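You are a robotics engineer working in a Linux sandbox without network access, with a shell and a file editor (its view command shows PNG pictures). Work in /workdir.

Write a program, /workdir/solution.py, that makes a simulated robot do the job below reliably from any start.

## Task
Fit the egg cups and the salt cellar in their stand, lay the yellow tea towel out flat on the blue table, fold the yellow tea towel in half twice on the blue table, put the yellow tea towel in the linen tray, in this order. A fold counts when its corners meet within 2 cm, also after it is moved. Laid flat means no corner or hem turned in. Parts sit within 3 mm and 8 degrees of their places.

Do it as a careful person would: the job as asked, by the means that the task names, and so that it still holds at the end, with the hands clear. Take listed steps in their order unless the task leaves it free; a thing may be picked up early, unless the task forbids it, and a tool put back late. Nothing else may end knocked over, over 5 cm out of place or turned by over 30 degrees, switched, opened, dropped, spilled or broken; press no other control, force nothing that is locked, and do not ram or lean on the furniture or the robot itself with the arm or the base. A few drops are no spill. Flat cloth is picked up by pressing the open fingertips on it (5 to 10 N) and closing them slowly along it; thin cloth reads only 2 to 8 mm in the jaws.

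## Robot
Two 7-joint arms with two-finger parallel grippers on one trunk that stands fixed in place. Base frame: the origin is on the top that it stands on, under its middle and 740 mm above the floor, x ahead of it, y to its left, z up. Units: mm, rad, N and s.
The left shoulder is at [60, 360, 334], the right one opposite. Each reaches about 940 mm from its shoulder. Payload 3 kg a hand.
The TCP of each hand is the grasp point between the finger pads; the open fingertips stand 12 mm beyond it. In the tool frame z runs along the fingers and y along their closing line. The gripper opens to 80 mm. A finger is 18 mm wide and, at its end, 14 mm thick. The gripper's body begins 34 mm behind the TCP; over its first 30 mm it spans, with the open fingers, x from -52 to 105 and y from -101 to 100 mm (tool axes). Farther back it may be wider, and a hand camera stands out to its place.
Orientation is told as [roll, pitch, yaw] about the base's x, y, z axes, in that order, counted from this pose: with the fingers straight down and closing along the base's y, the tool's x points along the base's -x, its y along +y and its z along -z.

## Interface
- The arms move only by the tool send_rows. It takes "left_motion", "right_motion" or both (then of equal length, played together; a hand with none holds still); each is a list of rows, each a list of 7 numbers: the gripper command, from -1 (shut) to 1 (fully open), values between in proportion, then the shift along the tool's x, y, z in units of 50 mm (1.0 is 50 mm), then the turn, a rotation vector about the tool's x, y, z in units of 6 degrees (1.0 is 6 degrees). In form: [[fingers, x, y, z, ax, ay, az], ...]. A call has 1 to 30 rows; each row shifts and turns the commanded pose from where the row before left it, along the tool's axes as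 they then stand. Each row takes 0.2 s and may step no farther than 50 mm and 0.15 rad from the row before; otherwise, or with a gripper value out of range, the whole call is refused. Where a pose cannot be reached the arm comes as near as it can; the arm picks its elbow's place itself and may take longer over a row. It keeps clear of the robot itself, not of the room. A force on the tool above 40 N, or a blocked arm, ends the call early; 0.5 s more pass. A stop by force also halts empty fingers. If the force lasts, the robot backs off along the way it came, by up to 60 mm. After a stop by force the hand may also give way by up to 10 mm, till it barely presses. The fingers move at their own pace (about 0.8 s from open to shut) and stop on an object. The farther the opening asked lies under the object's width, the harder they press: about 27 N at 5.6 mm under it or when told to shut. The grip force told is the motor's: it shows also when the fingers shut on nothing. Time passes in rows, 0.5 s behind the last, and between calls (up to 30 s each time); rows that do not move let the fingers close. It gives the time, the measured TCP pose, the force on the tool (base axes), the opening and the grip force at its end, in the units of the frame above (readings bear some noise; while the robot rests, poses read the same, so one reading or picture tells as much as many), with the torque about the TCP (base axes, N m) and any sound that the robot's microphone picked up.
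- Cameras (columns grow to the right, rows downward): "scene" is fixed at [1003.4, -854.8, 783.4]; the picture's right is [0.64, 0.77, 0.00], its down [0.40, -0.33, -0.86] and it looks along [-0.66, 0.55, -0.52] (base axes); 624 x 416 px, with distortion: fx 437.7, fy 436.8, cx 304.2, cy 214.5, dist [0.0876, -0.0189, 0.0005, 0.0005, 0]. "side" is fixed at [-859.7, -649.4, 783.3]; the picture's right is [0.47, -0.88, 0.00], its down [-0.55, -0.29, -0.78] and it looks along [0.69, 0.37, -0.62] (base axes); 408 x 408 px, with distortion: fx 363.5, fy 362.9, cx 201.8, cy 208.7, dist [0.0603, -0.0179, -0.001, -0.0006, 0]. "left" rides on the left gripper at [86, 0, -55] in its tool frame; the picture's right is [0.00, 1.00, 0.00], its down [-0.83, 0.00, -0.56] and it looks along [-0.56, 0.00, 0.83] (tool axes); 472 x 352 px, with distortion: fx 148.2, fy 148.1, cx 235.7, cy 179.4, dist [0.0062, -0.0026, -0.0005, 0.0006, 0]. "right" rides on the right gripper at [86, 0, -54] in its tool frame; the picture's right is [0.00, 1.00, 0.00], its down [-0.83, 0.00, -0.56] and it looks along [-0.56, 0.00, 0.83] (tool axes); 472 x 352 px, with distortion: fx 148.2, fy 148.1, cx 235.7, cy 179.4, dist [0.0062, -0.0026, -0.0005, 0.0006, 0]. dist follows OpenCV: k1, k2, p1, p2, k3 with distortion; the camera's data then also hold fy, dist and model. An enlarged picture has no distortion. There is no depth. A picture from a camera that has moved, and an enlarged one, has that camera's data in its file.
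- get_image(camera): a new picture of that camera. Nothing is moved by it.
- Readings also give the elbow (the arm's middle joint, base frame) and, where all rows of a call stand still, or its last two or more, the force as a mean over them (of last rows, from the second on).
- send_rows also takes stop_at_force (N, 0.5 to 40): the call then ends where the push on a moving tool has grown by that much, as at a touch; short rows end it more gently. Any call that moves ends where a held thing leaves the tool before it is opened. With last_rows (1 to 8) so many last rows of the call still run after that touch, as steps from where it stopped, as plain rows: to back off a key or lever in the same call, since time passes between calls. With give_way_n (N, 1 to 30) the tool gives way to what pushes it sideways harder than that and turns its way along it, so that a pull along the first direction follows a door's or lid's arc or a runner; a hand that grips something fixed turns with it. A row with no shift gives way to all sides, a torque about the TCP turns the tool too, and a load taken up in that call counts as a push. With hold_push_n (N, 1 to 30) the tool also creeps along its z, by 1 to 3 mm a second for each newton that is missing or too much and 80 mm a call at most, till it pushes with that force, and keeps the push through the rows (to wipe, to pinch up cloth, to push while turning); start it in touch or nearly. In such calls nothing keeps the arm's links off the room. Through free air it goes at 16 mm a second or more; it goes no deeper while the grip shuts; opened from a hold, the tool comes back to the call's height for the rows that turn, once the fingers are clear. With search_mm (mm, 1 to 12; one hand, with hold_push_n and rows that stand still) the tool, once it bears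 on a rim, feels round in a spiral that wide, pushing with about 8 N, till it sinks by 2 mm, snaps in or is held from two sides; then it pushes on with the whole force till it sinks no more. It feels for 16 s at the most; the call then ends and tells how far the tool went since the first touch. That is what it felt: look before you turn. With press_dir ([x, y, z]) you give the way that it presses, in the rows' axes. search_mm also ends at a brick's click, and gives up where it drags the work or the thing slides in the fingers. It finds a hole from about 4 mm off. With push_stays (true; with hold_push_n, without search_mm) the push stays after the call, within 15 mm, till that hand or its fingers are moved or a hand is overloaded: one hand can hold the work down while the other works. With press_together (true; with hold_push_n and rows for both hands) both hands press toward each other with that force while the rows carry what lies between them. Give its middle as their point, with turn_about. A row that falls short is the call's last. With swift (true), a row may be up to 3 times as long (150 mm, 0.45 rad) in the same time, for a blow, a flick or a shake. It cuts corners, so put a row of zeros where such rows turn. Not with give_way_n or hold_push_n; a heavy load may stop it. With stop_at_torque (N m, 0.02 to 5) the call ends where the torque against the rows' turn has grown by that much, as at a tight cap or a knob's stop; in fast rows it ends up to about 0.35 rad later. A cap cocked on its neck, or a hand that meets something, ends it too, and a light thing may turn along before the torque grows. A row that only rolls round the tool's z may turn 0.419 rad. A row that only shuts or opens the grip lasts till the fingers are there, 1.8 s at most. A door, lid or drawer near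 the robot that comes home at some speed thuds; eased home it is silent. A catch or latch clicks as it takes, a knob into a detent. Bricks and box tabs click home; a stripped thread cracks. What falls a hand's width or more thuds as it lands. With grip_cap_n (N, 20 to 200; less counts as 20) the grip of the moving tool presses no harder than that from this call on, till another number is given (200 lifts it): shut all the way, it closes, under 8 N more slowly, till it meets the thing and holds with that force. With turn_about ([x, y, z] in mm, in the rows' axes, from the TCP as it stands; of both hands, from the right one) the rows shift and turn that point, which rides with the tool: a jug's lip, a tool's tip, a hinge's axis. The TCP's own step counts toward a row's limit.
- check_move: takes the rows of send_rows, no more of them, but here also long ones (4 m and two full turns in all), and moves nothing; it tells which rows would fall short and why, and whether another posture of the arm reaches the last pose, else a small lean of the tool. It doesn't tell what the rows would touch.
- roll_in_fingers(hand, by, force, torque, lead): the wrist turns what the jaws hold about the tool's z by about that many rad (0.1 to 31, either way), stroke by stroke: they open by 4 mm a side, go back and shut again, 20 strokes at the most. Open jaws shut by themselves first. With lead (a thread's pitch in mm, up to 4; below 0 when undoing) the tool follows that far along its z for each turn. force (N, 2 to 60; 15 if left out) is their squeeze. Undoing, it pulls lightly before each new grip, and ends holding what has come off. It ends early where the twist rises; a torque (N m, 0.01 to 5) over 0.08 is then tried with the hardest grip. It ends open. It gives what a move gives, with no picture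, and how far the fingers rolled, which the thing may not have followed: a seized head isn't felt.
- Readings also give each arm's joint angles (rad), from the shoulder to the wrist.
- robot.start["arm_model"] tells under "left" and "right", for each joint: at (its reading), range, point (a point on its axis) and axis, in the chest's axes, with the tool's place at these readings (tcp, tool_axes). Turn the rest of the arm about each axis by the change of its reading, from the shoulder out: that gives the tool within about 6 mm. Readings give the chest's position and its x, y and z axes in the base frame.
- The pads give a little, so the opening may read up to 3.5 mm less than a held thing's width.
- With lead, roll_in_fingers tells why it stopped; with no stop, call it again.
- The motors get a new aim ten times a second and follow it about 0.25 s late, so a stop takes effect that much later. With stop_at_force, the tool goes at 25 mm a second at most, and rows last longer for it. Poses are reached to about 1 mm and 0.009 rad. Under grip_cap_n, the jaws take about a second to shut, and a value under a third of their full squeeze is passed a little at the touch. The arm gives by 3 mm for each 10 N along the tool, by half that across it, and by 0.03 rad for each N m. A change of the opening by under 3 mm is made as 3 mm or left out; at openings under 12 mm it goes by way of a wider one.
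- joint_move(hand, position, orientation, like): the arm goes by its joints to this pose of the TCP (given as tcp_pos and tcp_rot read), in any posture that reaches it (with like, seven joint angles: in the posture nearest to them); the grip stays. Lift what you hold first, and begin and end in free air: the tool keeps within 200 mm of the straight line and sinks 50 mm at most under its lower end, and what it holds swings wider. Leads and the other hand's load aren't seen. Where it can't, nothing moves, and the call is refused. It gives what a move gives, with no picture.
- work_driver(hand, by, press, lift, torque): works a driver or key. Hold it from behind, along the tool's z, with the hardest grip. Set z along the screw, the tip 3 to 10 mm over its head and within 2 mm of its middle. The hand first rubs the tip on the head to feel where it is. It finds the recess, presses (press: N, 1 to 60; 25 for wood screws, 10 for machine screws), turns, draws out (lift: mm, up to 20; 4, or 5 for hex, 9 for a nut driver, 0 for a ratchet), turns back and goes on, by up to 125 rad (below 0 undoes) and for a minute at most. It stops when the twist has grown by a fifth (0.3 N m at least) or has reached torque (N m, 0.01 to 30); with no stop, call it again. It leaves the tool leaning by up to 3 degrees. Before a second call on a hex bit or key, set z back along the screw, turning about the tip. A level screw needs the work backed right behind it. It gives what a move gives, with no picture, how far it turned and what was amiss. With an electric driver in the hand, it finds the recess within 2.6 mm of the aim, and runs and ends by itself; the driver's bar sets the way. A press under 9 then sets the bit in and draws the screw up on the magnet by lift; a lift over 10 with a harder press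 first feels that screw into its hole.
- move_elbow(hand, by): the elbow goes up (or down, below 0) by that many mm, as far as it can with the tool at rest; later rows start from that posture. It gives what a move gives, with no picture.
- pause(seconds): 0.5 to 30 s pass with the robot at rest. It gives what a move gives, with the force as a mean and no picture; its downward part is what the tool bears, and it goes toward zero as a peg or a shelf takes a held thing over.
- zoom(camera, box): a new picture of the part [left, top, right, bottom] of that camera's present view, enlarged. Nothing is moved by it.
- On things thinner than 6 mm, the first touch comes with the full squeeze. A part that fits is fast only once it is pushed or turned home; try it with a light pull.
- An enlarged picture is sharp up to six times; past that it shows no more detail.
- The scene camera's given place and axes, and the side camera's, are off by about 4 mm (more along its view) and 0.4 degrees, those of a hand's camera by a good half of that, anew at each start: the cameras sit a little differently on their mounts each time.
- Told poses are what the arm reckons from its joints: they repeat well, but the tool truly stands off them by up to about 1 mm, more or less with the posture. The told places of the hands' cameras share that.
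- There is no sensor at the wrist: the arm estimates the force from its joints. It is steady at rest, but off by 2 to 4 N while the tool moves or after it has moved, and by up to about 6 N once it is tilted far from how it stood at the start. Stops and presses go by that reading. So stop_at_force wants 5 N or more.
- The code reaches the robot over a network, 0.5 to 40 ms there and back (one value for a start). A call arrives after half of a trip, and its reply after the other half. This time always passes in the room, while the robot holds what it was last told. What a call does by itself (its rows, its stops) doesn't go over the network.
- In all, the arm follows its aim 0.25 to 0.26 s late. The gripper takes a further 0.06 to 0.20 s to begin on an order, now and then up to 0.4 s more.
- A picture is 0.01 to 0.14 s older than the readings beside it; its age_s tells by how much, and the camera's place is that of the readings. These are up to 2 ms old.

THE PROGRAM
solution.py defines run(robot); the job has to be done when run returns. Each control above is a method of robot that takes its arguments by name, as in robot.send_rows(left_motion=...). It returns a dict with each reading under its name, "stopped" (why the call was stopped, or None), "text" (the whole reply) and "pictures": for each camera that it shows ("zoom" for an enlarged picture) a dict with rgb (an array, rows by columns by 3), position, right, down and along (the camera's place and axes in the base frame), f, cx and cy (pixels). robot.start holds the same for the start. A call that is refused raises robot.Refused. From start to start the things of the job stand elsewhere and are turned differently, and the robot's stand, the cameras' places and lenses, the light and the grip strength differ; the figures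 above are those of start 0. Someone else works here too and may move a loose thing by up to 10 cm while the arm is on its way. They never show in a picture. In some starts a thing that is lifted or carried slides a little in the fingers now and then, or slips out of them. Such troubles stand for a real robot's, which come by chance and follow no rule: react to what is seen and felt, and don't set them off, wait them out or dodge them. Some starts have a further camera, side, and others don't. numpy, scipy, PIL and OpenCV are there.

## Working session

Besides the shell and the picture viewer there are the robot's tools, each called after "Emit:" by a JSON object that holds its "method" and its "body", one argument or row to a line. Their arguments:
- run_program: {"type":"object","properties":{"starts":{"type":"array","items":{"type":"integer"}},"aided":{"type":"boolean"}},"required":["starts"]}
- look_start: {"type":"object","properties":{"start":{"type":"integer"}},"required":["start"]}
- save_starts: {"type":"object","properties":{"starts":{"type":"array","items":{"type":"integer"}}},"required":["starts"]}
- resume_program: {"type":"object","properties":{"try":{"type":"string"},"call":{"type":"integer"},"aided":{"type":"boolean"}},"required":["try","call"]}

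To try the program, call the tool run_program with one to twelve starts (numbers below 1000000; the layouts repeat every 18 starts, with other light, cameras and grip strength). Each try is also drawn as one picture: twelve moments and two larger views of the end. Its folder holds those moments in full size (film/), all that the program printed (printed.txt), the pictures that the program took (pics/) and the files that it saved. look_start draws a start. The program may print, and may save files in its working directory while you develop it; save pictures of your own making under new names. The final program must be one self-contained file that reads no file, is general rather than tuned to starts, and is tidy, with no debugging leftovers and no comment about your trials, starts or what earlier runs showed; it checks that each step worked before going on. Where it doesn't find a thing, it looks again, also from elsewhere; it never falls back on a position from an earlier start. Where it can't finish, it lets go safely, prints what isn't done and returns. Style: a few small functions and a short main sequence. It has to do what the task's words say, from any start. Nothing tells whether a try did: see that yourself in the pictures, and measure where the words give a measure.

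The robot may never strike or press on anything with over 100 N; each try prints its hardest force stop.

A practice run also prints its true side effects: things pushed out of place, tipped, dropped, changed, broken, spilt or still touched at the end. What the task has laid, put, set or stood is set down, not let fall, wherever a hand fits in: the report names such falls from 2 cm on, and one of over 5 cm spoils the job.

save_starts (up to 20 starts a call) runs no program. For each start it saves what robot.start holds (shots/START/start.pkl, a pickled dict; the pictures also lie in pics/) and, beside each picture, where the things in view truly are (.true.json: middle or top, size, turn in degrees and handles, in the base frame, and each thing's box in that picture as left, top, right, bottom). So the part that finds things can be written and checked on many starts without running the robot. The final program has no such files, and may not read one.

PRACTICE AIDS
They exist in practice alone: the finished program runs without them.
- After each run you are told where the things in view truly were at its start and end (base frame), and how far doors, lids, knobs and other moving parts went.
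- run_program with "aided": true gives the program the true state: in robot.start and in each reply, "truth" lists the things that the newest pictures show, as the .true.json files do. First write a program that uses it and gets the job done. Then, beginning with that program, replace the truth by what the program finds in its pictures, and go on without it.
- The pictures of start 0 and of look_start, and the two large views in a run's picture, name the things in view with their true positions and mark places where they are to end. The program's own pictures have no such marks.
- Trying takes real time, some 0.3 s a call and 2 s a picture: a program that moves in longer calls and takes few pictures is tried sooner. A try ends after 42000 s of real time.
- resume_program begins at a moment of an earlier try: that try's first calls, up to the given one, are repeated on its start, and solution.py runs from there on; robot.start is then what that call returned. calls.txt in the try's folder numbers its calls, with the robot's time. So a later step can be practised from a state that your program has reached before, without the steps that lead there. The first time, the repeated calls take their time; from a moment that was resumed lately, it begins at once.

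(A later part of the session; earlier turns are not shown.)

```bash
cd /workdir/dev; cat parts/f2_towel.py
```

```text
# ---------------------------------------------------------------- seeing the towel

TOWEL = np.array([351.0, 511.0])
FRONT, MIDDLE = TABLE_HALF[0], 100.0
EDGE_BLUR = 4.5
# Whether the towel is taken by its far corners, and whether it is then laid inward; the two together turn it over.
RELAYS = 2 * [(True, False), (False, True)] + [(True, True)] + 2 * [(True, False), (False, True)]


class Patch:
    """The points of the table's frame that the towel covers. Corners go: near left, far left, far right, near right."""

    def __init__(self, grid, mask, colour):
        self.points = grid[mask]
        self.area = mask.sum() * (grid[1, 0, 0] - grid[0, 0, 0]) ** 2
        if self.area < 1500:
            raise Trouble("the towel is not to be seen")
        rim = mask & ~ndimage.binary_erosion(mask)
        kernel = disc(int(36 / (grid[1, 0, 0] - grid[0, 0, 0]))).astype(np.float32)
        cover = cv2.filter2D(mask.astype(np.float32), -1, kernel / kernel.sum(), borderType=cv2.BORDER_CONSTANT)
        self.edge, self.angles = grid[rim], 2 * np.pi * cover[rim]
        self.tips = np.array([self.farthest(way) for way in QUARTERS])
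        self.turn = angle_of(across(self.tips[2:].sum(0) - self.tips[:2].sum(0)))
        self.corners = np.array([self.corner(tip, way) for tip, way in zip(self.tips, QUARTERS)])
        self.near, self.far = self.corners[[0, 3]].mean(0), self.corners[[1, 2]].mean(0)
        slope = np.dot(np.dstack(np.gradient(ndimage.gaussian_filter(colour[..., 1], 1)))[mask], [1, 1j])
        self.weave = slope ** 4 / np.maximum(abs(slope), 1e-6) ** 2

    def farthest(self, way, sharpness=0.0, foot=None):
        """The end that lies farthest along a way, with a gain for being pointed; given an arm's foot, within its reach."""
        beyond = 0.0 if foot is None else np.maximum(0, abs(length(self.edge - foot) - 470) - 280)
        return self.edge[np.argmax(self.edge @ unit(way) - sharpness * self.angles - 3 * beyond)]

    def corner(self, tip, way):
        """Where the two edges beside a tip would meet."""
        local = turned(self.edge - tip, -self.turn) * way
        beside = (local > -20) & (abs(local[:, ::-1] + 55) < 30)
        return tip + turned(way * (local * beside).sum(0) / np.maximum(beside.sum(0), 1), self.turn)

    def inward(self, tip):
        return unit(self.points[length(self.points - tip) < 50].mean(0) - tip)

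    def brink(self, point, inward):
        """Where the line along which a way leads in through a point crosses the edge."""
        beside = self.edge[abs((self.edge - point) @ across(inward)) < 10] - point
        return point + inward * np.percentile((beside @ inward)[beside @ inward < 40], 50)

    def checks(self, point):
        """The way that the checks run round a point, as a complex number of four times that angle."""
        return np.exp(1j * np.angle(self.weave[length(self.points - point) < 42].sum()))

    def misfit(self, size):
        """How far the corners lie from those of such a rectangle."""
        corners, ideal = self.corners - self.corners.mean(0), QUARTERS * size / 2
        turn = np.arctan2((across(ideal) * corners).sum(), (ideal * corners).sum())
        return length(turned(ideal, turn) - corners).max()

    def is_flat(self):
        sides = length(self.corners - np.roll(self.corners, 1, axis=0))
        whole = length(self.tips - self.corners).max() < 9.5 and (sides > np.tile(TOWEL[::-1], 2) - 12).all()
        return whole and self.area > 0.95 * TOWEL.prod() and self.misfit(TOWEL) < 9 and self.tips[:, 0].max() < FRONT - 4


def towel_in(views, table):
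    grid = lattice((-160, -330), (FRONT - 1, 560), 2.0)
    colour, seen = top_view(views, lifted(table.at(grid), 3.0))
    free = seen & (inside(grid, *table.tray, TRAY_HALF) < -5) & (inside(table.at(grid), *table.stand, STAND.half) < -8)
    yellow = (free & (colour[..., 1] > 0.6) & (colour[..., 2] > 0.25)).astype(np.uint8)
    cloth = (free & (colour[..., 1] > 0.25)).astype(np.uint8) & cv2.dilate(yellow, disc(14))
    return Patch(grid, main_part(cv2.morphologyEx(cloth, cv2.MORPH_OPEN, disc(1)), yellow), colour)


def front_edge(view, table):
    """A point of the table's front edge, from where a view shows it bare; or None."""
    grid = lattice((FRONT - 26, -260), (FRONT + 26, 460), 1.0)[:, ::6]
    colour, seen = view.sample(lifted(table.at(grid)))
    grid, warmth = grid[:, seen.all(0)], colour[:, seen.all(0), 1]
    inner, outer = warmth[:6].mean(0), warmth[-6:].mean(0)
    bare = (inner < inner.min(initial=0.1) + 0.15) & (outer > inner + 0.35)
    if bare.sum() > 6:
        widths = np.clip((outer - warmth)[:, bare] / (outer - inner)[bare], 0, 1).sum(0)
        return np.median(grid[0, bare] + np.outer(widths - EDGE_BLUR, (1, 0)), axis=0)
    return None


def towel_on_table(rig, table, hands=HANDS):
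    """The towel, as those hands see it from where they are."""
    views = []
    for h in hands:
        y = table.of(rig.aim[h])[1]
        field = [(x, y + SIDE[h] * dy) for x in (-110, 400) for dy in (-215 if len(hands) > 1 else -290, 150)]
        views.append(look(rig, h, lifted(table.at(field))))
        views[-1].position[:2] -= turned(rig.camera_error[h], rig.aim[h][3])
    points = [point for point in (front_edge(view, table) for view in views) if point is not None]
    if len(points) == 2 and points[0][1] - points[1][1] > 300:
        table.set_front(*points)
    return towel_in(views, table)


def check_cameras(rig, table):
    """Finds how far off the hands' cameras see the towel under them, from two looks with a quarter turn between."""
    first = dict(rig.aim)
    windows = {h: lifted(lattice(p[:2] - 60, p[:2] + 60, 1.0), 3.0) for h, p in first.items()}

    def checks():
        return {h: look(rig, h, w[::20, ::20].reshape(-1, 3)).sample(w)[0][..., 1].copy() for h, w in windows.items()}

    before = checks()
    rig.go({h: [table.pose(h, table.of(p), p[2], p[3] - table.angle + np.pi / 2)] for h, p in first.items()})
    for h, after in checks().items():
        match = cv2.matchTemplate(after, before[h][14:-14, 14:-14], cv2.TM_CCOEFF_NORMED)
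        weights = np.maximum(0, match - match.max() + 0.02)
        shift = turned(np.array(ndimage.center_of_mass(weights)) - 14, -first[h][3])
        if match.max() > 0.7:
            rig.camera_error[h] = -(shift + across(shift)) / 2
    rig.go({h: [p] for h, p in first.items()})


def survey(rig, table, hands=HANDS, middle=MIDDLE):
    """Looks down on the towel from over its two ends."""
    lift(rig, table, hands, 130)
    goals = {h: table.pose(h, (190, middle + 215 * SIDE[h]), 300, -SIDE[h] * np.pi / 2) for h in hands}
    for h in hands:
        if length(rig.aim[h][:2] - goals[h][:2]) > 450 or length(rig.aim[h][4:]) > 0.3:
            hover(rig, table, h, table.of(goals[h]), 300, -SIDE[h] * np.pi / 2)
    rig.go({h: [goal] for h, goal in goals.items()})
    rig.raise_elbows(hands)
    for h in hands:
        straighten(rig, table, h)
    return towel_on_table(rig, table, hands)


def towel_in_heap(rig, table):
    """The towel as the right hand sees it beside the table."""
    grid = lattice((-400, -1300), (420, -450), 3.0)
    colour, seen = look(rig, "right").sample(lifted(table.at(grid), 6.0))
    colour = colour - np.median(colour[seen], axis=0) * [0, 1, 1]
    yellow = (seen & (colour[..., 1] > 0.05) & (colour[..., 2] > 0.2)).astype(np.uint8)
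    yellow = cv2.morphologyEx(yellow, cv2.MORPH_OPEN, disc(1))
    return Patch(grid, main_part(cv2.morphologyEx(yellow, cv2.MORPH_CLOSE, disc(6)), yellow), colour)


# ---------------------------------------------------------------- handling the towel

def pinch(rig, table, spots, opening, layers=1, roll=0.0, sweep=0.0, wary=False):
    """Presses the open fingertips on the cloth, closes them slowly and lifts it a little. Tells which hands missed.

    Each hand has a spot: its point, and the way along which it closes. With roll, the finger that this way
    points from is the lower one; with sweep, the other one does that much more of the closing. Fingers that have
    shut while rubbing on the table often hold feebly, and are shut anew just above it.
    """
    poses, above, drift = {}, {}, {}
    for h, (point, way) in spots.items():
        yaw = wrap(angle_of(way) + np.pi / 2, rig.aim[h][3] - table.angle, np.pi)
        poses[h], above[h] = table.pose(h, point, 15, yaw), [table.pose(h, point, 100, yaw)]
        poses[h][2] = tip_drop(poses[h]) + 3.0 + 1.2 * layers
        poses[h][4:] += roll * way @ table.axes
        drift[h] = lifted(sweep / 2 * way @ table.axes)
        rig.opening[h] = opening
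    rig.go(above)
    rig.raise_elbows(poses)
    if wary:
        rig.move({h: [p] for h, p in poses.items()}, stop_at_force=10.0)
    else:
        rig.go({h: [shifted(p, dz=25)] for h, p in poses.items()}, step=20.0)
        rig.move({h: [p] for h, p in poses.items()}, step=6.0)
    for depth in (2.3, 1.2, 0.6):
        rig.press(poses, depth)
        if not rig.jaws({h: [*np.linspace(rig.opening[h], min(rig.opening[h], 12), 7)[1:], 0, 0] for h in poses}, drift):
            break
    rig.opening.update(dict.fromkeys(poses, 0.0))
    rig.rise(poses, 3)
    for _ in range(2):
        slack = [h for h in poses if rig.width(h) > 1.2 and not rig.holds(h, 12.0)]
        if slack:
            rig.jaws({h: [rig.width(h) + 4.5] for h in slack})
            rig.grip(slack, 0.0)
    rig.rise(poses, 39)
    return [h for h in poses if not rig.holds(h, 2.8)]


def pinch_tip(rig, table, hand, patch, tip, depth, wish):
    """Takes a pointed end of the towel by one of its two hems, with the hand's heading as near to a wish as may be."""
    inward, angle = patch.inward(tip), patch.angles[length(patch.edge - tip).argmin()]
    point = np.minimum(tip + depth * inward, (FRONT - 12, table.tray[0][1] - TRAY_HALF[1] - 48))
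    yaws = [angle_of(inward) + side * angle / 2 + back for side in (-1, 1) for back in (0, np.pi)]
    yaw = min(yaws, key=lambda y: strain(hand, table.pose(hand, point, 15, y)) + abs(wrap(y - wish)))
    way = across(heading(yaw)) * np.sign(across(heading(yaw)) @ inward)
    rig.opening[hand] = 50.0
    rig.go({hand: [table.pose(hand, point, 130, yaw)]})
    return not pinch(rig, table, {hand: (point, way)}, 50.0, roll=0.025)


def take_tip(rig, table, hand, way, middle, patch=None, toward=None):
    """Takes the end of the towel that lies farthest along a way, a little deeper after each miss."""
    for depth in (24.0, 28.0, 33.0, 39.0):
        patch = patch or survey(rig, table, [hand], middle)
        tip = patch.farthest(way, 22.0, table.of(SHOULDER[hand]))
        if pinch_tip(rig, table, hand, patch, tip, depth, -SIDE[hand] * np.pi / 2 if toward is None else angle_of(toward - tip)):
            return
        let_go(rig, table, [hand])
        patch = None
    raise Trouble("a corner of the towel cannot be picked up")


def hold(rig, table):
    """The middle, the span and the turn of the line between the hands."""
    left, right = table.of(rig.aim["left"]), table.of(rig.aim["right"])
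    return (left + right) / 2, length(left - right), wrap(angle_of(left - right) - np.pi / 2)


def check_hold(rig, hands=HANDS):
    if not all(rig.holds(h) for h in hands):
        raise Trouble("the towel slipped out of the fingers")


def stretch(rig, table, most):
    """Draws the hands apart till the towel is taut. Tells their span."""
    centre, span, turn = hold(rig, table)
    z = rig.aim["left"][2]
    rig.move({h: [p] for h, p in table.pair(centre, span + 10, z, turn).items()}, step=3.0)
    rig.move({h: [p] for h, p in table.pair(centre, most, z, turn).items()}, step=10.0, stop_at_force=6.0)
    check_hold(rig)
    return hold(rig, table)[1]


def lay(rig, table, span, profile, y=MIDDLE, step=32.0):
    """Takes the hands, side by side, through a list of x and z."""
    follow(rig, [table.pair(np.array([x, y]), span, z) for x, z in profile], step)
    check_hold(rig)


def let_go(rig, table, hands=HANDS, opening=40.0, away=(0.0, 0.0)):
    """Lowers the hands that hold the towel, opens them, draws them away and lifts them."""
    held = [h for h in hands if rig.holds(h) and rig.aim[h][2] > 46]
    if held:
        rig.go({h: [np.r_[p[:3], rig.aim[h][3], p[4:]]] for h in held
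                for p in [table.pose(h, table.of(rig.aim[h]), 45, rig.aim[h][3] - table.angle)]}, step=30.0)
    rig.grip(hands, opening)
    if any(away):
        rig.shift(hands, *np.array(away) @ table.axes, 15, step=24.0)
    lift(rig, table, hands, 130)


# ---------------------------------------------------------------- laying the towel out

def fetch_towel(rig, table):
    """Takes the towel from its heap, by the end that is nearest to the blue table, and draws it onto that."""
    hand = "right"
    foot = table.of(SHOULDER[hand])
    for attempt in range(6):
        spot = np.array([20.0 - 60 * (attempt % 3), -830.0])
        if not hover(rig, table, hand, spot, 330, angle_of(spot - foot)):
            continue
        heap = towel_in_heap(rig, table)
        from_middle = heap.edge - heap.points.mean(0)
        awkward = np.maximum(0, abs(length(heap.edge - foot) - 450) - 220)
        tip = heap.edge[np.argmax(length(from_middle) + 0.6 * from_middle @ unit((1.0, 1.0)) - 3 * awkward)]
        inward = heap.inward(tip)
        point = tip + (24 + 8 * attempt) * inward
        radial = angle_of(point - foot)
        yaw = radial + np.clip(wrap(angle_of(inward) - radial, 0, np.pi), -0.6, 0.6)
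        rig.go({hand: [table.pose(hand, point, 170, yaw)]})
        if not pinch(rig, table, {hand: (point, across(heading(yaw)))}, 56.0, layers=2, wary=True) and carry_over(rig, table):
            return let_go(rig, table, [hand], 80.0, (-45.0, 0.0))
        rig.grip([hand], 56.0)
        lift(rig, table, [hand], 200)
    raise Trouble("the towel cannot be picked up")


def carry_over(rig, table):
    """Lifts the towel clear of everything, and draws it over the front edge. Tells whether it came off its heap."""
    hand = "right"
    out, radius = heading(bearing(hand, rig.aim[hand])), length(rig.aim[hand][:2] - SHOULDER[hand][:2])
    lift(rig, table, [hand], 200)
    rig.go({hand: [pose(SHOULDER[hand][:2] + out * r, z, rig.aim[hand][3], out * lean)
                   for r, z, lean in ((max(340, radius - 60), 480, 0.1), (400, 740, 0.5))]})
    if not rig.holds(hand):
        return False
    rig.raise_elbows([hand])
    swing(rig, hand, table.pose(hand, (FRONT + 45, -70), 700, 1.2, True), 440, 750)
    rig.go({hand: [table.pose(hand, xy, z, 1.2, z > 100) for xy, z in
                   (((FRONT + 55, 120), 450), ((FRONT + 50, 150), 330), ((60, 50), 300), ((25, 40), 130))]}, step=42.0)
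    check_hold(rig, [hand])
    return True


def lay_flaps(rig, table, span):
    """Lays the towel down as it hangs between two ends, drawing it in over the front edge to spread its flaps."""
    lay(rig, table, span - 12, [(FRONT + 45, 370), (FRONT + 45, 175), (FRONT - 15, 150), (120, 75), (65, 60)], MIDDLE - 10)
    rig.raise_elbows()


def find_tail(rig, table):
    """The end of the towel that trails from the left hand, or None if it hangs too short for the right one."""
    with contextlib.suppress(Trouble):
        tail = survey(rig, table, ["right"], 235.0)
        if tail.points[:, 1].min() < 215:
            return tail
    return None


def hold_corners(rig, table, patch, way):
    """Gets opposite corners into the hands and tells their span: the hanging towel's lowest point is a corner."""
    for attempt in range(5):
        if patch.farthest(way, 22.0)[1] < -20:
            rest(rig, table, "right")
        else:
            rig.go({"right": [table.pose("right", (230, -260), 330, np.pi / 2, True)]})
        take_tip(rig, table, "left", way, 0.0, patch)
        lift(rig, table, ["left"], 150)
        rig.go({"left": [table.pose("left", xy, z, -1.0, True) for xy, z in (((200, 60), 480), ((230, -40), 670))]})
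        rig.raise_elbows(["left"])
        rig.go({"left": [table.pose("left", xy, z, -1.0, True) for xy, z in (((235, -50), 610), ((130, 350), 340))]}, 40.0)
        check_hold(rig, ["left"])
        tail = find_tail(rig, table)
        if tail is None:
            rest(rig, table, "right")
            rig.go({"left": [table.pose("left", xy, z, -1.0, True) for xy, z in (((200, -40), 340), ((200, 230), 110))]}, 40.0)
            let_go(rig, table, ["left"])
            patch, way = survey(rig, table), (0.25, -1.0)
            continue
        take_tip(rig, table, "right", (0.25, -1.0), 235.0, tail)
        lift(rig, table, ["right"], 120)
        follow(rig, [table.pair(np.array([190.0, MIDDLE]), 320, 370)])
        rig.raise_elbows()
        span = stretch(rig, table, 580)
        if span > 550:
            return span
        lay_flaps(rig, table, span)
        let_go(rig, table)
        patch, way = survey(rig, table), (1.0, 0.3 - 0.6 * (attempt % 2))
    raise Trouble("two corners of the towel cannot be got")


def hold_long_edge(rig, table, span):
    """Lays the towel down as it hangs from its diagonal, and takes the upper of its two flaps by the long edge."""
    lay_flaps(rig, table, span)
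    patch = towel_in(fixed_views(rig, square(table.at((220, MIDDLE)), 230, 0)), table)
    ways = {h: (0.9, 0.45 * SIDE[h]) for h in HANDS}
    tips = {h: patch.farthest(ways[h], 22.0) for h in HANDS}
    overlap = patch.checks((tips["left"] + tips["right"]) / 2 - [130, 0])
    hand = min(HANDS, key=lambda h: abs(patch.checks(tips[h] - [48, -14 * SIDE[h]]) - overlap))
    let_go(rig, table, [hand])
    take_tip(rig, table, hand, ways[hand], MIDDLE, toward=table.of(rig.aim[OTHER[hand]]))
    check_hold(rig)


def lay_out(rig, table, inward):
    """Lets the towel hang from the long edge between the hands, and lays it down by drawing it along."""
    lift(rig, table, HANDS, 90)
    follow(rig, [table.pair(np.array([200.0, MIDDLE]), min(hold(rig, table)[1], 430), 390)])
    rig.raise_elbows()
    span = stretch(rig, table, 496) - 14
    if span < 405:
        raise Trouble("the hands do not hold the long edge of the towel")
    if inward:
        lay(rig, table, span, [(FRONT + 50, 390), (FRONT + 50, 190), (FRONT - 15, 165), (85, 60), (40, 30), (25, 22)])
    else:
        lay(rig, table, span, [(0, 390), (-20, 355), (30, 318), (292, 50), (320, 22)])
    rig.grip(HANDS, 30.0)
    rig.rise(HANDS, 30)


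def pinch_corners(rig, table, patch, far):
    """Takes the two near or the two far corners. A hand that misses looks again and tries a little farther in."""
    ends = dict(zip(HANDS, (1, 2) if far else (0, 3)))
    along = unit(patch.tips[ends["right"]] - patch.tips[ends["left"]])
    inward, hands = across(along) * (-1 if far else 1), HANDS
    for deeper in (0, 5, 12):
        spots = {h: (patch.tips[ends[h]] + SIDE[h] * along * (14 + deeper) + inward * (21 + deeper), inward) for h in hands}
        rig.go({h: [table.pose(h, spots[h][0], 130, angle_of(along * SIDE[h]))] for h in hands})
        hands = pinch(rig, table, spots, 50.0 + deeper, roll=0.025)
        if not hands:
            return True
        let_go(rig, table, hands)
        patch = survey(rig, table, hands)
    let_go(rig, table)
    return False


def press_corners(rig, table, patch):
    """Strokes down the corners that curl up, from within. Tells whether there were any."""
    curled = length(patch.tips - patch.corners) > 5
    for ends in ((1, 2), (0, 3)):
        paths = {h: [table.pose(h, patch.corners[k] + turned(unit(QUARTERS[k]), patch.turn) * out, 15, -SIDE[h] * np.pi / 2)
                     for out in (-52, -18, -6)] for h, k in zip(HANDS, ends) if curled[k]}
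        for h, path in paths.items():
            rig.opening[h] = 0.0
            for p, z in zip(path, (11, 9, 3.5)):
                p[2] = tip_drop(p) + z
        if paths:
            rig.go({h: [table.pose(h, table.of(path[0]), 100, -SIDE[h] * np.pi / 2)] for h, path in paths.items()})
            rig.go({h: path[:1] for h, path in paths.items()}, step=22.0)
            rig.move({h: path[1:] for h, path in paths.items()}, step=7.0)
            rig.press(paths, 1.2)
            rig.rise(paths, 35)
            rig.opening.update(dict.fromkeys(paths, 40.0))
            lift(rig, table, paths, 130)
    return curled.any()


def flatten(rig, table, patch, way):
    """Lays the towel out flat, however it lies on the table. The edge that trails comes out best, so they take turns."""
    if patch.area < 0.85 * TOWEL.prod() or patch.misfit(TOWEL) > 45:
        hold_long_edge(rig, table, hold_corners(rig, table, patch, way))
        lay_out(rig, table, True)
    patch = survey(rig, table)
    if patch.area > 0.8 * TOWEL.prod():
        check_cameras(rig, table)
        patch = towel_on_table(rig, table)
    for far, inward in RELAYS:
        if patch.is_flat() or patch.area < 0.8 * TOWEL.prod():
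            break
        if pinch_corners(rig, table, patch, far):
            lay_out(rig, table, inward)
        patch = survey(rig, table)
        if not patch.is_flat() and patch.misfit(TOWEL) < 14 and press_corners(rig, table, patch):
            patch = survey(rig, table)
    if not patch.is_flat():
        raise Trouble("the towel does not lie flat")
    return patch


# ---------------------------------------------------------------- folding the towel and putting it away

# What shows on the table of the folded towel, whose open edge stands over the table's.
ONCE_FOLDED, TWICE_FOLDED = np.array([219.0, 357.0]), np.array([208.0, 182.0])
TRAY_BEHIND = np.array([8.0, 110.0, np.pi / 2])


def pinch_middle(rig, table, patch):
    """Takes the flat towel by the line that halves it, with the left hand near and the right one far."""
    way, hands = unit(patch.far - patch.near), HANDS
    ends = {"left": patch.brink(patch.near, way), "right": patch.brink(patch.far, -way)}
    follow(rig, [table.pair((patch.near + patch.far) / 2, TOWEL[0] - 28, 200, turn) for turn in (0.4, 0.8, 1.2, 1.57)])
    for inset in (14, 18, 22):
        hands = pinch(rig, table, {h: (ends[h] + SIDE[h] * inset * way, across(way)) for h in hands}, 58.0)
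        if not hands:
            return
        let_go(rig, table, hands, 58.0)
    raise Trouble("the towel cannot be picked up by its middle")


def hang_over_edge(rig, pair, centre, turn, z, y):
    """Takes the towel, hanging, out beyond the front edge, and turns it to face that. pair gives the hands' poses."""
    rig.raise_elbows()
    out = np.array([FRONT + 55, y])
    follow(rig, [pair(centre + (out - centre) * k * k, z, turn * (1 - k)) for k in np.linspace(0, 1, 7)[1:]], 40.0)
    rig.raise_elbows()
    check_hold(rig)


def fold_once(rig, table, patch):
    """Lets the towel hang from its middle, and draws it in over the front edge till just its open edge stands over."""
    pinch_middle(rig, table, patch)
    (centre, span, turn), y = hold(rig, table), max(table.of(holes_of(table.stand, CUP))[:, 1].max() + 292, -10.0)

    def pair(xy, z, turn):
        return table.pair(xy, span + 2, z, turn)

    follow(rig, [pair(centre, z, turn) for z in (128, 300)])
    hang_over_edge(rig, pair, centre, turn, 300, y)
    lay(rig, table, span + 2, [(FRONT + 55, 135), (FRONT - 10, 110), (240, 55), (190, 30), (170, 22)], y, 28.0)
    rig.grip(HANDS, 24.0)
    rig.shift(HANDS, *-36 * table.axes[0], 14, step=10.0)
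    patch = survey(rig, table, middle=y + 10)
    if patch.misfit(ONCE_FOLDED) > 10 or length(patch.corners[:2] - patch.corners[:1:-1]).max() > 366:
        raise Trouble("the first fold is not true")
    return patch


def edge_pose(table, x, y, z, opening):
    """A pose of the right hand from beyond the front edge, with the tip of its lower finger at that point."""
    xy = table.at((FRONT + x, y))
    p = pose(xy, z, wrist_yaw("right", xy, np.pi / 2 + table.angle), -0.8 * table.axes[0])
    return shifted(p, *axes_of(p) @ [0.0, opening / 2, -12.0])


def grip_edge(rig, table, y):
    """Takes all the layers of the edge that stands over, by their faces."""
    hand = "right"
    joints, costs = present_space(rig, table, hand).best_postures(edge_pose(table, 30, y, 90, 80)[None, None])
    if not np.isfinite(costs[0]) or not travel(rig, table, hand, joints[0]):
        raise Trouble("the right arm cannot get to the table's edge")
    rig.opening[hand] = 80.0
    rig.go({hand: [edge_pose(table, 62, y, 15, 80)]})
    rig.go({hand: [edge_pose(table, x, y, -38, 80) for x in (50, 10)]}, step=15.0)
    rig.go({hand: [edge_pose(table, 10, y, 5, 80)]}, step=6.0)
    rig.jaws({hand: [70, 60, 50, 40, 30, 20, 12, 0, 0]}, {hand: axes_of(rig.aim[hand])[:, 1] / 2})


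def take_right_edge(rig, table, patch, layers, inset):
    """Takes the folded towel by its right edge. The left hand scoops up the corner at which the fold ties its layers."""
    for deeper in (0, 4, -2, 8):
        rest(rig, table, "right")
        far, near = patch.corners[2:]
        along = unit(far - near)
        point = patch.brink(near + 22 * along, across(along)) + (9 + deeper) * across(along)
        rig.go({"left": [table.pose("left", point, 200, 0.0)]})
        if not pinch(rig, table, {"left": (point, across(along))}, 42.0, layers, roll=0.09, sweep=-1.0):
            rig.shift(["left"], dz=-22)
            grip_edge(rig, table, far[1] + inset)
            break
        let_go(rig, table, ["left"], 24.0)
        patch = survey(rig, table, middle=patch.near[1])
    check_hold(rig)
    return patch


def fold_again(rig, table, patch):
    """Carries the right edge of the doubled towel over onto its left one; the right hand turns over with it."""
    near_left, far_left, _, near_right = take_right_edge(rig, table, patch, 2, 18.0).corners
    first = dict(rig.aim)
    ends = {"left": lifted(near_left + (table.of(first["left"]) - near_right) * [1, -1], 22.0),
            "right": (table.of(first["right"])[0] + near_left[0] - near_right[0] + 3, far_left[1] - 13, 20.0)}
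    shares = np.linspace(0, 1, 13)[1:]
    arch = 150 * (1 - abs(2 * shares - 1) ** 1.4) ** (1 / 1.4)
    paths = {}
    for h, lean in (("left", (0.0, 0.0)), ("right", (-0.65, 0.2))):
        last = pose(table.at(ends[h][:2]), ends[h][2], first[h][3], np.array(lean) @ table.axes)
        paths[h] = first[h] + shares[:, None] * (last - first[h])
        paths[h][:, 2] += arch * (0.92 if h == "left" else 1.0)
    paths["right"][:, 3] -= np.interp(shares, (0, 0.2, 0.7, 1), (0, 1.1, 1.7, 2.7))
    rig.go(paths, 24.0)
    check_hold(rig)
    rig.jaws({"left": [24.0], "right": [16.0]})
    away = np.r_[45 * table.axes[0], 15.0, 0.0, 0.25 * table.axes[0]]
    rig.go({"right": [rig.aim["right"] + away], "left": [shifted(rig.aim["left"], dz=30)]}, 14.0)
    rest(rig, table, "left")
    return twice_folded(rig, table)


def twice_folded(rig, table):
    patch = survey(rig, table)
    if patch.misfit(TWICE_FOLDED) > 13:
        raise Trouble("the second fold is not true")
    return patch


def load_tray(rig, table):
    """Brings the tray up behind the folded towel, lets that hang from its fold and draws it in over the rim."""
    slide_tray(rig, table, (135.0, 430.0, 0.1), (128.0, 425.0, 1.4), (45.0, 408.0, 1.4), (12.0, 260.0, 1.5), TRAY_BEHIND)
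    take_right_edge(rig, table, twice_folded(rig, table), 3, 22.0)
    (centre, span, turn), (middle, angle) = hold(rig, table), table.tray

    def pair(xy, z, turn):
        poses = table.pair(np.array(xy), span - 4, z, turn)
        return {**poses, "right": table.pose("right", table.of(poses["right"]), z, turn, True)}

    follow(rig, [pair(centre + (-20, 70), 225, turn)], 30.0)
    hang_over_edge(rig, pair, centre + (-20, 70), turn, 225, middle[1] - 4)
    follow(rig, [pair((x, middle[1] - 4), z, 0.0) for x, z in ((FRONT + 55, 93), (FRONT - 10, 75), (270, 55), (190, 60))], 28.0)
    follow(rig, [pair(middle + turned((-4.0, inward), angle), z, angle - np.pi / 2)
                 for inward, z in ((-145, 75), (-80, 85), (20, 70), (52, 45), (63, 30))], 20.0)
    check_hold(rig)
    rig.jaws({"left": [24.0], "right": [18.0]})
    rig.rise(HANDS, 100)


def towel_in_tray(rig, table):
    """The points in and round the tray where the towel's yellow shows."""
    rest(rig, table, "right")
    view = see_tray(rig, table)
    grid = table.tray[0] + turned(lattice(-TRAY_HALF - 60, TRAY_HALF + 60, 2.0), table.tray[1])
    colour, seen = top_view([view], lifted(table.at(grid), 14.0))
    yellow = cv2.morphologyEx((seen & (colour[..., 1] > 0.6) & (colour[..., 2] > 0.5)).astype(np.uint8), cv2.MORPH_OPEN, disc(2))
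    return grid[yellow > 0]


def check_tray(rig, table):
    depths = inside(towel_in_tray(rig, table), *table.tray, TRAY_HALF)
    if (depths > 0).sum() < 1500 or (depths < 4).sum() > 60:
        raise Trouble("the towel does not lie within the tray")


def empty_tray(rig, table):
    """Draws the towel out of the tray, if it is there, and leaves it on the table."""
    for _ in range(3):
        points = towel_in_tray(rig, table)
        points = points[inside(points, *table.tray, TRAY_HALF) > 35]
        if len(points) < 100:
            return
        point = nearest(points, points.mean(0))
        rig.go({"left": [table.pose("left", point, 170, -np.pi / 2)]})
        if not pinch(rig, table, {"left": (point, np.array([1.0, 0.0]))}, 50.0, layers=6, wary=True):
            rig.go({"left": [table.pose("left", xy, z, -np.pi / 2, True) for xy, z in ((point, 480), ((290, -60), 480), ((290, -60), 130))]})
        let_go(rig, table, ["left"])
```

```bash
cd /workdir/dev; cat parts/c_vision.py parts/d_table.py parts/e1_reach.py
```

```text
# ---------------------------------------------------------------- pictures

CAMERA_PLACE = np.array([86.0, 0.0, -55.0])
CAMERA_AXES = np.array([[0.0, 1.0, 0.0], [-0.83, 0.0, -0.56], [-0.56, 0.0, 0.83]])


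class View:
    """A picture, as brightness, warmth (red over blue) and yellowness (green over the two), all logarithmic."""

    def __init__(self, picture, state, hand=None):
        self.position = np.array(picture["position"], float)
        self.axes = np.array([picture[key] for key in ("right", "down", "along")], float)
        self.matrix = np.array([picture["f"], picture.get("fy", picture["f"]), picture["cx"], picture["cy"]])
        self.dist = np.array(picture.get("dist", np.zeros(5)), float)
        red, green, blue = np.moveaxis(np.log(picture["rgb"] + np.float32(6)), -1, 0)
        self.colour = np.dstack([(red + green + blue) / 3, red - blue, 2 * green - red - blue]).astype(np.float32)
        self.size = np.array(red.shape[::-1])
        self.nearness = self.hiding(state, hand)

    def pixels(self, points):
        local = (np.asarray(points, float) - self.position) @ self.axes.T
        flat = local[..., :2] / np.maximum(local[..., 2:], 1e-3)
        r2 = np.minimum(dot(flat, flat), 6.0)
        return flat * (1 + self.dist[0] * r2 + self.dist[1] * r2 ** 2) * self.matrix[:2] + self.matrix[2:]

    def hiding(self, state, hand):
        """For each pixel, one over the distance of the arm or the mast that it shows."""
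        balls = [arm_balls(h, state[h + "_joint angles"])[:-len(HAND_BALLS) - 2 if h == hand else None] for h in HANDS]
        balls = np.vstack(balls + [MAST_BALLS] + [foot_balls(h) for h in HANDS])
        grid = np.dstack(np.meshgrid(*[np.arange(0, n, 4.0) + 1.5 for n in self.size]))
        rays = unit(lifted((grid - self.matrix[2:]) / self.matrix[:2], 1.0) @ self.axes)
        way = balls[:, :3] - self.position
        hits = rays @ way.T > np.sqrt(np.maximum(length(way) ** 2 - balls[:, 3] ** 2, 1.0))
        nearness = (hits / np.maximum(length(way) - balls[:, 3] / 2, 1.0)).max(-1)
        if hand:
            x, y, z = np.moveaxis(rays @ Rotation.from_euler("xyz", state[hand + "_tcp_rot"]).as_matrix() @ DOWN, -1, 0)
            nearness[(-x > 1.05 * z) & (abs(y) < -0.8 * x) | (-x > 2.0 * z)] = 1.0
        return cv2.resize(nearness.astype(np.float32), tuple(self.size), interpolation=cv2.INTER_LINEAR)

    def sample(self, points):
        """The colours at a grid of points, and which of them can be seen."""
        at = np.clip(self.pixels(points), -9, 9999).astype(np.float32).reshape(len(points), -1, 2)
        colour = cv2.remap(self.colour, at, None, cv2.INTER_LINEAR, borderMode=cv2.BORDER_REPLICATE)
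        nearness = cv2.remap(self.nearness, at, None, cv2.INTER_LINEAR, borderValue=1.0).reshape(points.shape[:-1])
        return colour.reshape(points.shape), nearness * length(points - self.position) < 1


def zoomed(rig, camera, pixels, size):
    """A picture that is enlarged to those pixels of a camera's view."""
    pixels = np.clip(pixels, 0, size)
    half = np.clip(size * max(np.ptp(pixels, axis=0) / size) / 2 + size / 100, size / 12, size / 2)
    middle = np.clip((pixels.min(0) + pixels.max(0)) / 2, half, size - half)
    picture = rig.call("zoom", camera=camera, box=np.r_[middle - half, middle + half].round().tolist())["pictures"]["zoom"]
    return View(picture, rig.state, camera if camera in HANDS else None)


def look(rig, hand, points=None):
    """A picture by a hand's camera: whole, or enlarged to the given points."""
    if points is None:
        return View(rig.call("get_image", camera=hand)["pictures"][hand], rig.state, hand)
    lens, tool = rig.robot.start["pictures"][hand], rig.measured(hand)
    local = ((points - tool[:3]) @ axes_of(tool) - CAMERA_PLACE) @ CAMERA_AXES.T
    pixels = local[:, :2] / np.maximum(local[:, 2:], 1.0) * lens["f"] + [lens["cx"], lens["cy"]]
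    return zoomed(rig, hand, pixels, np.array(lens["rgb"].shape[1::-1]))


def fixed_views(rig, points):
    """Pictures by the cameras that are fixed in the room, enlarged to the given points."""
    views = []
    for camera in set(rig.robot.start["pictures"]) - set(HANDS):
        lens = View(rig.robot.start["pictures"][camera], rig.state)
        views.append(zoomed(rig, camera, lens.pixels(points), lens.size))
    return views


def inside(points, centre, angle, half):
    """How far points lie inside a rectangle."""
    return (half - abs(turned(points - centre, -angle))).min(-1)


class Box:
    """A rectangular thing: its half sides, the heights of its rim, and whether it is warmer than what is round it."""

    def __init__(self, half, heights, warm):
        self.half, self.heights, self.sign = np.array(half), heights, 1.0 if warm else -1.0
        self.step = self.half.min() / 16
        self.normals = np.repeat([(1.0, 0.0), (0.0, 1.0), (-1.0, 0.0), (0.0, -1.0)], 30, axis=0)
        self.outline = (self.normals + across(self.normals) * np.tile(np.linspace(-0.85, 0.85, 30), 4)[:, None]) * self.half

    def edges(self, views, centre, angle, width):
        """How plainly its edges show at that place, and what share of them is in view."""
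        points, normals = centre + turned(self.outline, angle), turned(self.normals, angle)
        probes = points[:, None] + normals[:, None] * width * np.array([-1.5, -1, -0.5, 0.5, 1, 1.5])[:, None]
        total, counts = 0.0, 0
        for view in views:
            facing = dot(view.position[:2] - points, normals) > 0
            colour, seen = view.sample(lifted(probes, np.where(facing, *self.heights)))
            total += (seen.all(1) * np.tanh(self.sign * (colour[:, :3, 1] - colour[:, 3:, 1]).mean(1) / 0.6)).sum()
            counts += seen.all(1)
        return total / max(counts.sum(), 40), (counts > 0).mean()

    def fit(self, views, centre, angle):
        """Its middle and its turn, from a near guess, and how plainly it shows there."""
        size = self.half.mean()
        place = np.r_[centre, angle * size]
        for width in self.step * np.array([1.2, 0.35]):
            place = optimize.minimize(
                lambda v: -self.edges(views, v[:2], v[2] / size, width)[0], place, method="Nelder-Mead",
                options={"initial_simplex": place + np.eye(4, 3) * width, "xatol": width / 20, "fatol": 1e-3}).x
        plain, share = self.edges(views, place[:2], place[2] / size, self.step)
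        return place[:2], place[2] / size, plain * min(1.0, share / 0.5)

    def find(self, views, allowed):
        """Like fit, without a guess. allowed tells at which points, and with which turn, its middle may be."""
        grid = lattice((-800, -1100), (1300, 1100), self.step)
        samples = [view.sample(lifted(grid, self.heights[1])) for view in views]
        warmth = sum(seen * np.clip((colour[..., 1] - 0.15) / 0.2, -1, 1) for colour, seen in samples)
        warmth = (self.sign * warmth / np.sqrt(np.maximum(sum(seen for _, seen in samples), 1))).astype(np.float32)
        reach = (int(length(self.half) / self.step) + 5) * self.step
        patch = lattice((-reach, -reach), (reach + 1, reach + 1), self.step)
        found = []
        for angle in np.radians(np.arange(-90, 90 if np.ptp(self.half) else 0, 4.0)):
            depth = inside(patch, 0.0, angle, self.half) / self.step
            kernel = np.select([depth > 3, depth > -3], [0.25, np.clip(2 * depth, -1, 1)]).astype(np.float32)
            score = np.where(allowed(grid, angle), cv2.filter2D(warmth, -1, kernel, borderType=cv2.BORDER_CONSTANT), -np.inf)
            found.append((score.max(), *grid.reshape(-1, 2)[score.argmax()], angle))
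        _, x, y, angle = max(found)
        return self.fit(views, (x, y), angle)


# ---------------------------------------------------------------- the table

TABLE_HALF = np.array([375.0, 625.0])
TRAY_HALF = np.array([162.5, 117.5])
TABLE = Box(TABLE_HALF, (-25.0, 0.0), False)
TRAY = Box(TRAY_HALF, (12.0, 30.0), True)
STAND = Box((66.0, 66.0), (0.0, 16.0), True)


def tip_drop(p):
    """How far the fingertips stand under the TCP."""
    return 12 * np.cos(length(p[..., 4:])) + 9 * np.sin(abs(dot(p[..., 4:], heading(p[..., 3]))[..., 0]))


def strain(hand, poses):
    """By how much poses leave the arm too folded, too stretched, or with its elbow far behind the shoulder."""
    along = axes_of(poses)[..., 2]
    flange = poses[..., :3] - HAND * along - SHOULDER[hand]
    wrist = flange - WRIST * unit(flange - dot(flange, along) * along)
    span = length(wrist)
    bend = np.arccos(np.clip((span ** 2 + 327 ** 2 - 393 ** 2) / (654 * span), -1, 1))
    elbow = 327 * np.cos(np.arctan2(wrist[..., 2], length(wrist[..., :2])) + bend)
    return np.maximum(0, np.maximum(236 - span, span - 675)) + np.maximum(0, -110 - elbow)


class Table:
    """The blue table, with a frame of its own: x toward its front edge, y along it to the left."""

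    def __init__(self, centre, angle):
        self.centre, self.angle = np.asarray(centre, float), angle
        self.obstacles = MAST_BALLS
        self.tray = self.stand = None
        self.eased = 0.0

    @property
    def axes(self):
        return np.array([heading(self.angle), across(heading(self.angle))])

    def set_front(self, left, right):
        """Moves the frame a little, so that the front edge goes through two of its points."""
        middle, way = self.at((left + right) / 2), (left - right) @ self.axes
        self.angle = angle_of(-across(way))
        self.centre = middle - np.array([TABLE_HALF[0], (left[1] + right[1]) / 2]) @ self.axes

    def at(self, xy):
        return self.centre + np.asarray(xy, float) @ self.axes

    def of(self, point):
        return (np.asarray(point, float)[..., :2] - self.centre) @ self.axes.T

    def pose(self, hand, xy, z, yaw, free=False):
        """A pose that leans no more than the arm needs: along its heading or, if free, along the arm."""
        xy = self.at(xy)
        yaw = wrist_yaw(hand, xy, yaw + self.angle)
        leans = np.arange(-0.62 - min(z, 200) / 500, 0.36 + min(z, 400) / 450, 0.02).round(2)
        leans = np.r_[0.0, leans]
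        poses = np.tile(pose(xy, z, yaw), (len(leans), 1))
        poses[:, 4:] = leans[:, None] * heading(bearing(hand, xy) if free else yaw)
        crowding = np.maximum(0, 8 - gap(hand_balls(poses[:, :3], axes_of(poses)), self.obstacles))
        return poses[np.argmin(strain(hand, poses) + 3 * crowding + 10 * abs(leans))]

    def pair(self, centre, span, z, turn=0.0):
        """Poses of the hands face to face: side by side, or after a quarter turn with the left one nearer."""
        way = heading(np.pi / 2 + turn) * span / 2
        poses = {h: self.pose(h, centre + SIDE[h] * way, z, turn - SIDE[h] * np.pi / 2, z > 100) for h in HANDS}
        return {h: p if span > 260 or p[4:].any() else np.r_[p[:4], 0.08 * heading(p[3])] for h, p in poses.items()}


def find_table(rig):
    """The table, on which both arms stand, and the tray on it."""
    views = [View(picture, rig.state, name if name in HANDS else None) for name, picture in rig.robot.start["pictures"].items()]
    centre, angle, _ = TABLE.find(views, lambda grid, angle: np.minimum(
        *[inside(SHOULDER[h][:2], grid, angle, TABLE_HALF) for h in HANDS]) > 20)
    table = Table(centre, angle)
    centre, angle, _ = TRAY.find(views, lambda grid, _: inside(table.of(grid), 0, 0, TABLE_HALF) > 100)
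    table.tray = table.of(centre), wrap(angle - table.angle, 0, np.pi)
    return table


def follow(rig, pairs, step=48.0):
    rig.go({h: [pair[h] for pair in pairs] for h in pairs[0]}, step)


def lift(rig, table, hands, z, step=48.0):
    """Takes hands straight up, if they are lower than that."""
    low = [h for h in hands if rig.aim[h][2] < z - 1]
    poses = {h: table.pose(h, table.of(rig.aim[h]), z, rig.aim[h][3] - table.angle) for h in low}
    if low:
        rig.go({h: [np.r_[p[:3], rig.aim[h][3], p[4:]]] for h, p in poses.items()}, step)


def swing(rig, hand, goal, radius, z):
    """Takes a hand to a pose on an arc round its own foot."""
    start = rig.aim[hand]
    first, last = bearing(hand, start), bearing(hand, goal)
    shares = np.linspace(0, 1, int(abs(last - first) / 0.45) + 2)[1:-1]
    lean = np.clip((z - 450) / 550, 0, 0.55)
    arc = [pose(SHOULDER[hand][:2] + heading(b) * radius, z, start[3] + (goal[3] - start[3]) * k, heading(b) * lean)
           for k, b in zip(shares, first + (last - first) * shares)]
    rig.go({hand: arc + [goal]})
    rig.raise_elbows([hand])


def top_view(views, points):
    """The colours at a grid of points, each from the views that look down on it most steeply, less the table's."""
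    total, weights = 0.0, 1e-12
    for view in views:
        colour, seen = view.sample(points)
        if seen.sum() > 50:
            bare = seen & (colour[..., 1] < np.percentile(colour[seen, 1], 15) + 0.1)
            weight = seen * unit(view.position - points)[..., 2] ** 12
            total, weights = total + weight[..., None] * (colour - np.median(colour[bare], axis=0)), weights + weight
    return (total / np.atleast_3d(weights) + np.zeros(points.shape)).astype(np.float32), weights > 1e-9


def disc(radius):
    return cv2.getStructuringElement(cv2.MORPH_ELLIPSE, (2 * radius + 1, 2 * radius + 1))


def main_part(mask, weights):
    """The connected part of a mask that has the most weight, with its holes filled."""
    labels, count = ndimage.label(mask)
    if not count:
        return mask > 0
    return ndimage.binary_fill_holes(labels == 1 + np.argmax(ndimage.sum(weights, labels, range(1, count + 1))))


# ---------------------------------------------------------------- finding ways for an arm

YAWS = np.radians(np.arange(0, 360, 15.0))
RESTS = {"left": ((130.0, 380.0), 400.0, -np.pi / 2), "right": ((-30.0, -850.0), 460.0, -2.0)}


def joints_of(rig, hand):
    return np.array(rig.state[hand + "_joint angles"])


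def awkwardness(joints):
    """A cost for postures that are twisted or near the ends of the joints' ranges."""
    room = np.minimum(joints - JOINT_LOW, JOINT_HIGH - joints)
    return 4 * abs(joints[..., 2]) + 2 * abs(joints[..., 4]) + 300 * (np.maximum(0, 0.3 - room) ** 2).sum(-1)


class Space:
    """The room that one arm has, with the other one in a given posture and with things on the table."""

    def __init__(self, table, hand, other_joints, things=()):
        self.table, self.hand = table, hand
        self.feet = np.vstack([foot_balls(h) for h in HANDS] + [(*SHOULDER[h][:2], 60.0, 98.0) for h in HANDS])
        other = arm_balls(OTHER[hand], other_joints) + [0, 0, 0, 26]
        self.fixed = np.vstack([table.obstacles, other, *things])

    def clearance(self, joints, floor=0.0):
        """How near the arm comes, in these postures, to anything; the walls behind the table included."""
        balls = arm_balls(self.hand, joints)
        walls = ((TABLE_HALF + [110, 45] - self.table.of(balls) * [-1, 1]).min(-1) - balls[..., 3]).min(-1)
        top = (balls[..., :-4, 2] - balls[..., :-4, 3]).min(-1) - floor
        return np.min([gap(balls[..., 2:, :], self.fixed), gap(balls[..., 9:, :], self.feet), walls, top,
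                       gap(balls[..., 11:, :], balls[..., :4, :])], axis=0)

    def best_postures(self, ways, margin=24.0):
        """For each list of poses: the best posture for the first, from which the others can follow, and its cost."""
        last_joint = np.linspace(JOINT_LOW[6] + 0.1, JOINT_HIGH[6] - 0.1, max(56, 1500 // len(ways)))
        joints = postures(self.hand, ways, last_joint).swapaxes(1, 2)
        able = ((joints > JOINT_LOW + 0.05) & (joints < JOINT_HIGH - 0.05)).all((2, 3)) & (abs(joints[..., 2]) < 1.2).all(2)
        costs = np.full(able.shape, np.inf)
        crowding = 58 * np.maximum(0, 1 - self.clearance(joints[able]) / margin) ** 2
        costs[able] = (awkwardness(joints[able]) + crowding).max(-1)
        return joints[np.arange(len(ways)), costs.argmin(-1), 0], costs.min(-1)

    def over(self, xy, z, yaw):
        """A posture with the hand pointing down over a point of the table's frame, and its cost."""
        joints, costs = self.best_postures(np.array([[pose(self.table.at(xy), z, y)] for y in YAWS]))
        best = np.argmin(costs + 8 * abs(wrap(YAWS - yaw - self.table.angle)))
        return joints[best], costs[best]

    def way(self, start, goal, attempt=0):
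        """Postures that lead from one to another with the hand high, pointing down and clear of everything; or None."""
        ends = np.array([start, goal])
        (places, tools, _), rooms = links(self.hand, ends), self.clearance(ends, 45.0)
        tilt = max(-0.5, tools[:, 2, 2].max() + 0.06)

        def free(first, second, count=14):
            joints = np.linspace(first, second, count)
            tcp, axes, _ = links(self.hand, joints)
            wanted = np.minimum(22, (rooms - 4 + length(tcp[..., None, :] - places) / 8).min(-1))
            high = tcp[..., 2] > np.minimum(155, (places[:, 2] - 6 + length(tcp[..., None, :] - places) / 12).min(-1))
            return ((self.clearance(joints, 45.0) > wanted) & (axes[..., 2, 2] < tilt) & high).all(0)

        if not attempt and free(start, goal, 30):
            return [goal]
        for spread in (0.4, 0.7, 1.0):
            vias = start + (goal - start) * RANDOM.uniform(-0.1, 1.1, (1200, 1))
            vias += RANDOM.normal(size=vias.shape) * [1, 1, 0.7, 1, 0.7, 1, 1] * RANDOM.uniform(0.2, 1, (1200, 1)) * spread
            vias = np.clip(vias, JOINT_LOW + 0.1, JOINT_HIGH - 0.1)
            vias = vias[free(vias, vias, 1)][:250]
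            pairs = itertools.product(vias[free(start, vias)][:60], vias[free(vias, goal)][:60])
            for first, second in sorted(pairs, key=lambda w: length(np.diff([start, *w, goal], axis=0)).sum())[:300]:
                if free(first, second, 20) and free(start, first, 30) and free(second, goal, 30):
                    return [first, second, goal][int(np.array_equal(first, second)):]
        return None


def present_space(rig, table, hand):
    return Space(table, hand, joints_of(rig, OTHER[hand]))


def step_to(rig, hand, joints, splits=2):
    """Takes an arm to a posture by its joints, in several legs if need be. Tells whether it got there."""
    tcp, axes, _ = links(hand, joints)
    angles = Rotation.from_matrix(axes @ DOWN).as_euler("xyz")
    try:
        reply = rig.call("joint_move", hand=hand, position=tcp.tolist(), orientation=angles.tolist(), like=joints.tolist())
    except Trouble:
        halfway = (joints_of(rig, hand) + joints) / 2
        return splits > 0 and step_to(rig, hand, halfway, splits - 1) and step_to(rig, hand, joints, splits - 1)
    rig.aim[hand] = rig.measured(hand, bearing(hand, tcp) - 0.785 * SIDE[hand])
    return length(rig.aim[hand][:3] - tcp) < 10


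def travel(rig, table, hand, goal):
    """Takes an arm to a posture. Tells whether there was a way."""
    for attempt in range(4):
        way = present_space(rig, table, hand).way(joints_of(rig, hand), goal, attempt)
        if way and all(step_to(rig, hand, joints) for joints in way):
            return True
    return False


def hover(rig, table, hand, xy, z, yaw):
    """Takes a hand, pointing down, over a point of the table's frame. Tells whether there was room for it."""
    joints, cost = present_space(rig, table, hand).over(xy, z, yaw)
    return cost < 20 and travel(rig, table, hand, joints)


def straighten(rig, table, hand):
    """Brings an arm whose elbow has wandered back into its best posture."""
    if abs(joints_of(rig, hand)[2]) > 0.3:
        joints, costs = present_space(rig, table, hand).best_postures(rig.aim[hand][None, None])
        if costs[0] < 60:
            travel(rig, table, hand, joints[0])


def rest_posture(table, hand):
    return Space(table, hand, np.zeros(7)).over(*RESTS[hand])[0]


def rest(rig, table, hand):
    """Takes an arm out of the other's way."""
    goal = rest_posture(table, hand)
    if rig.aim[hand][2] < 90:
        rig.move({hand: [shifted(rig.aim[hand], dz=110 - rig.aim[hand][2])]}, step=24.0)
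    for _ in range(3):
        if length(joints_of(rig, hand) - goal) < 0.2 or travel(rig, table, hand, goal):
            return
        rig.move({hand: [shifted(rig.aim[hand], *(-40 * axes_of(rig.aim[hand])[:, 2]))]})
    raise Trouble(f"the {hand} arm finds no way to its rest")


def pitched(xy, z, yaw, pitch):
    return pose(xy, z, yaw, pitch * heading(yaw))
```

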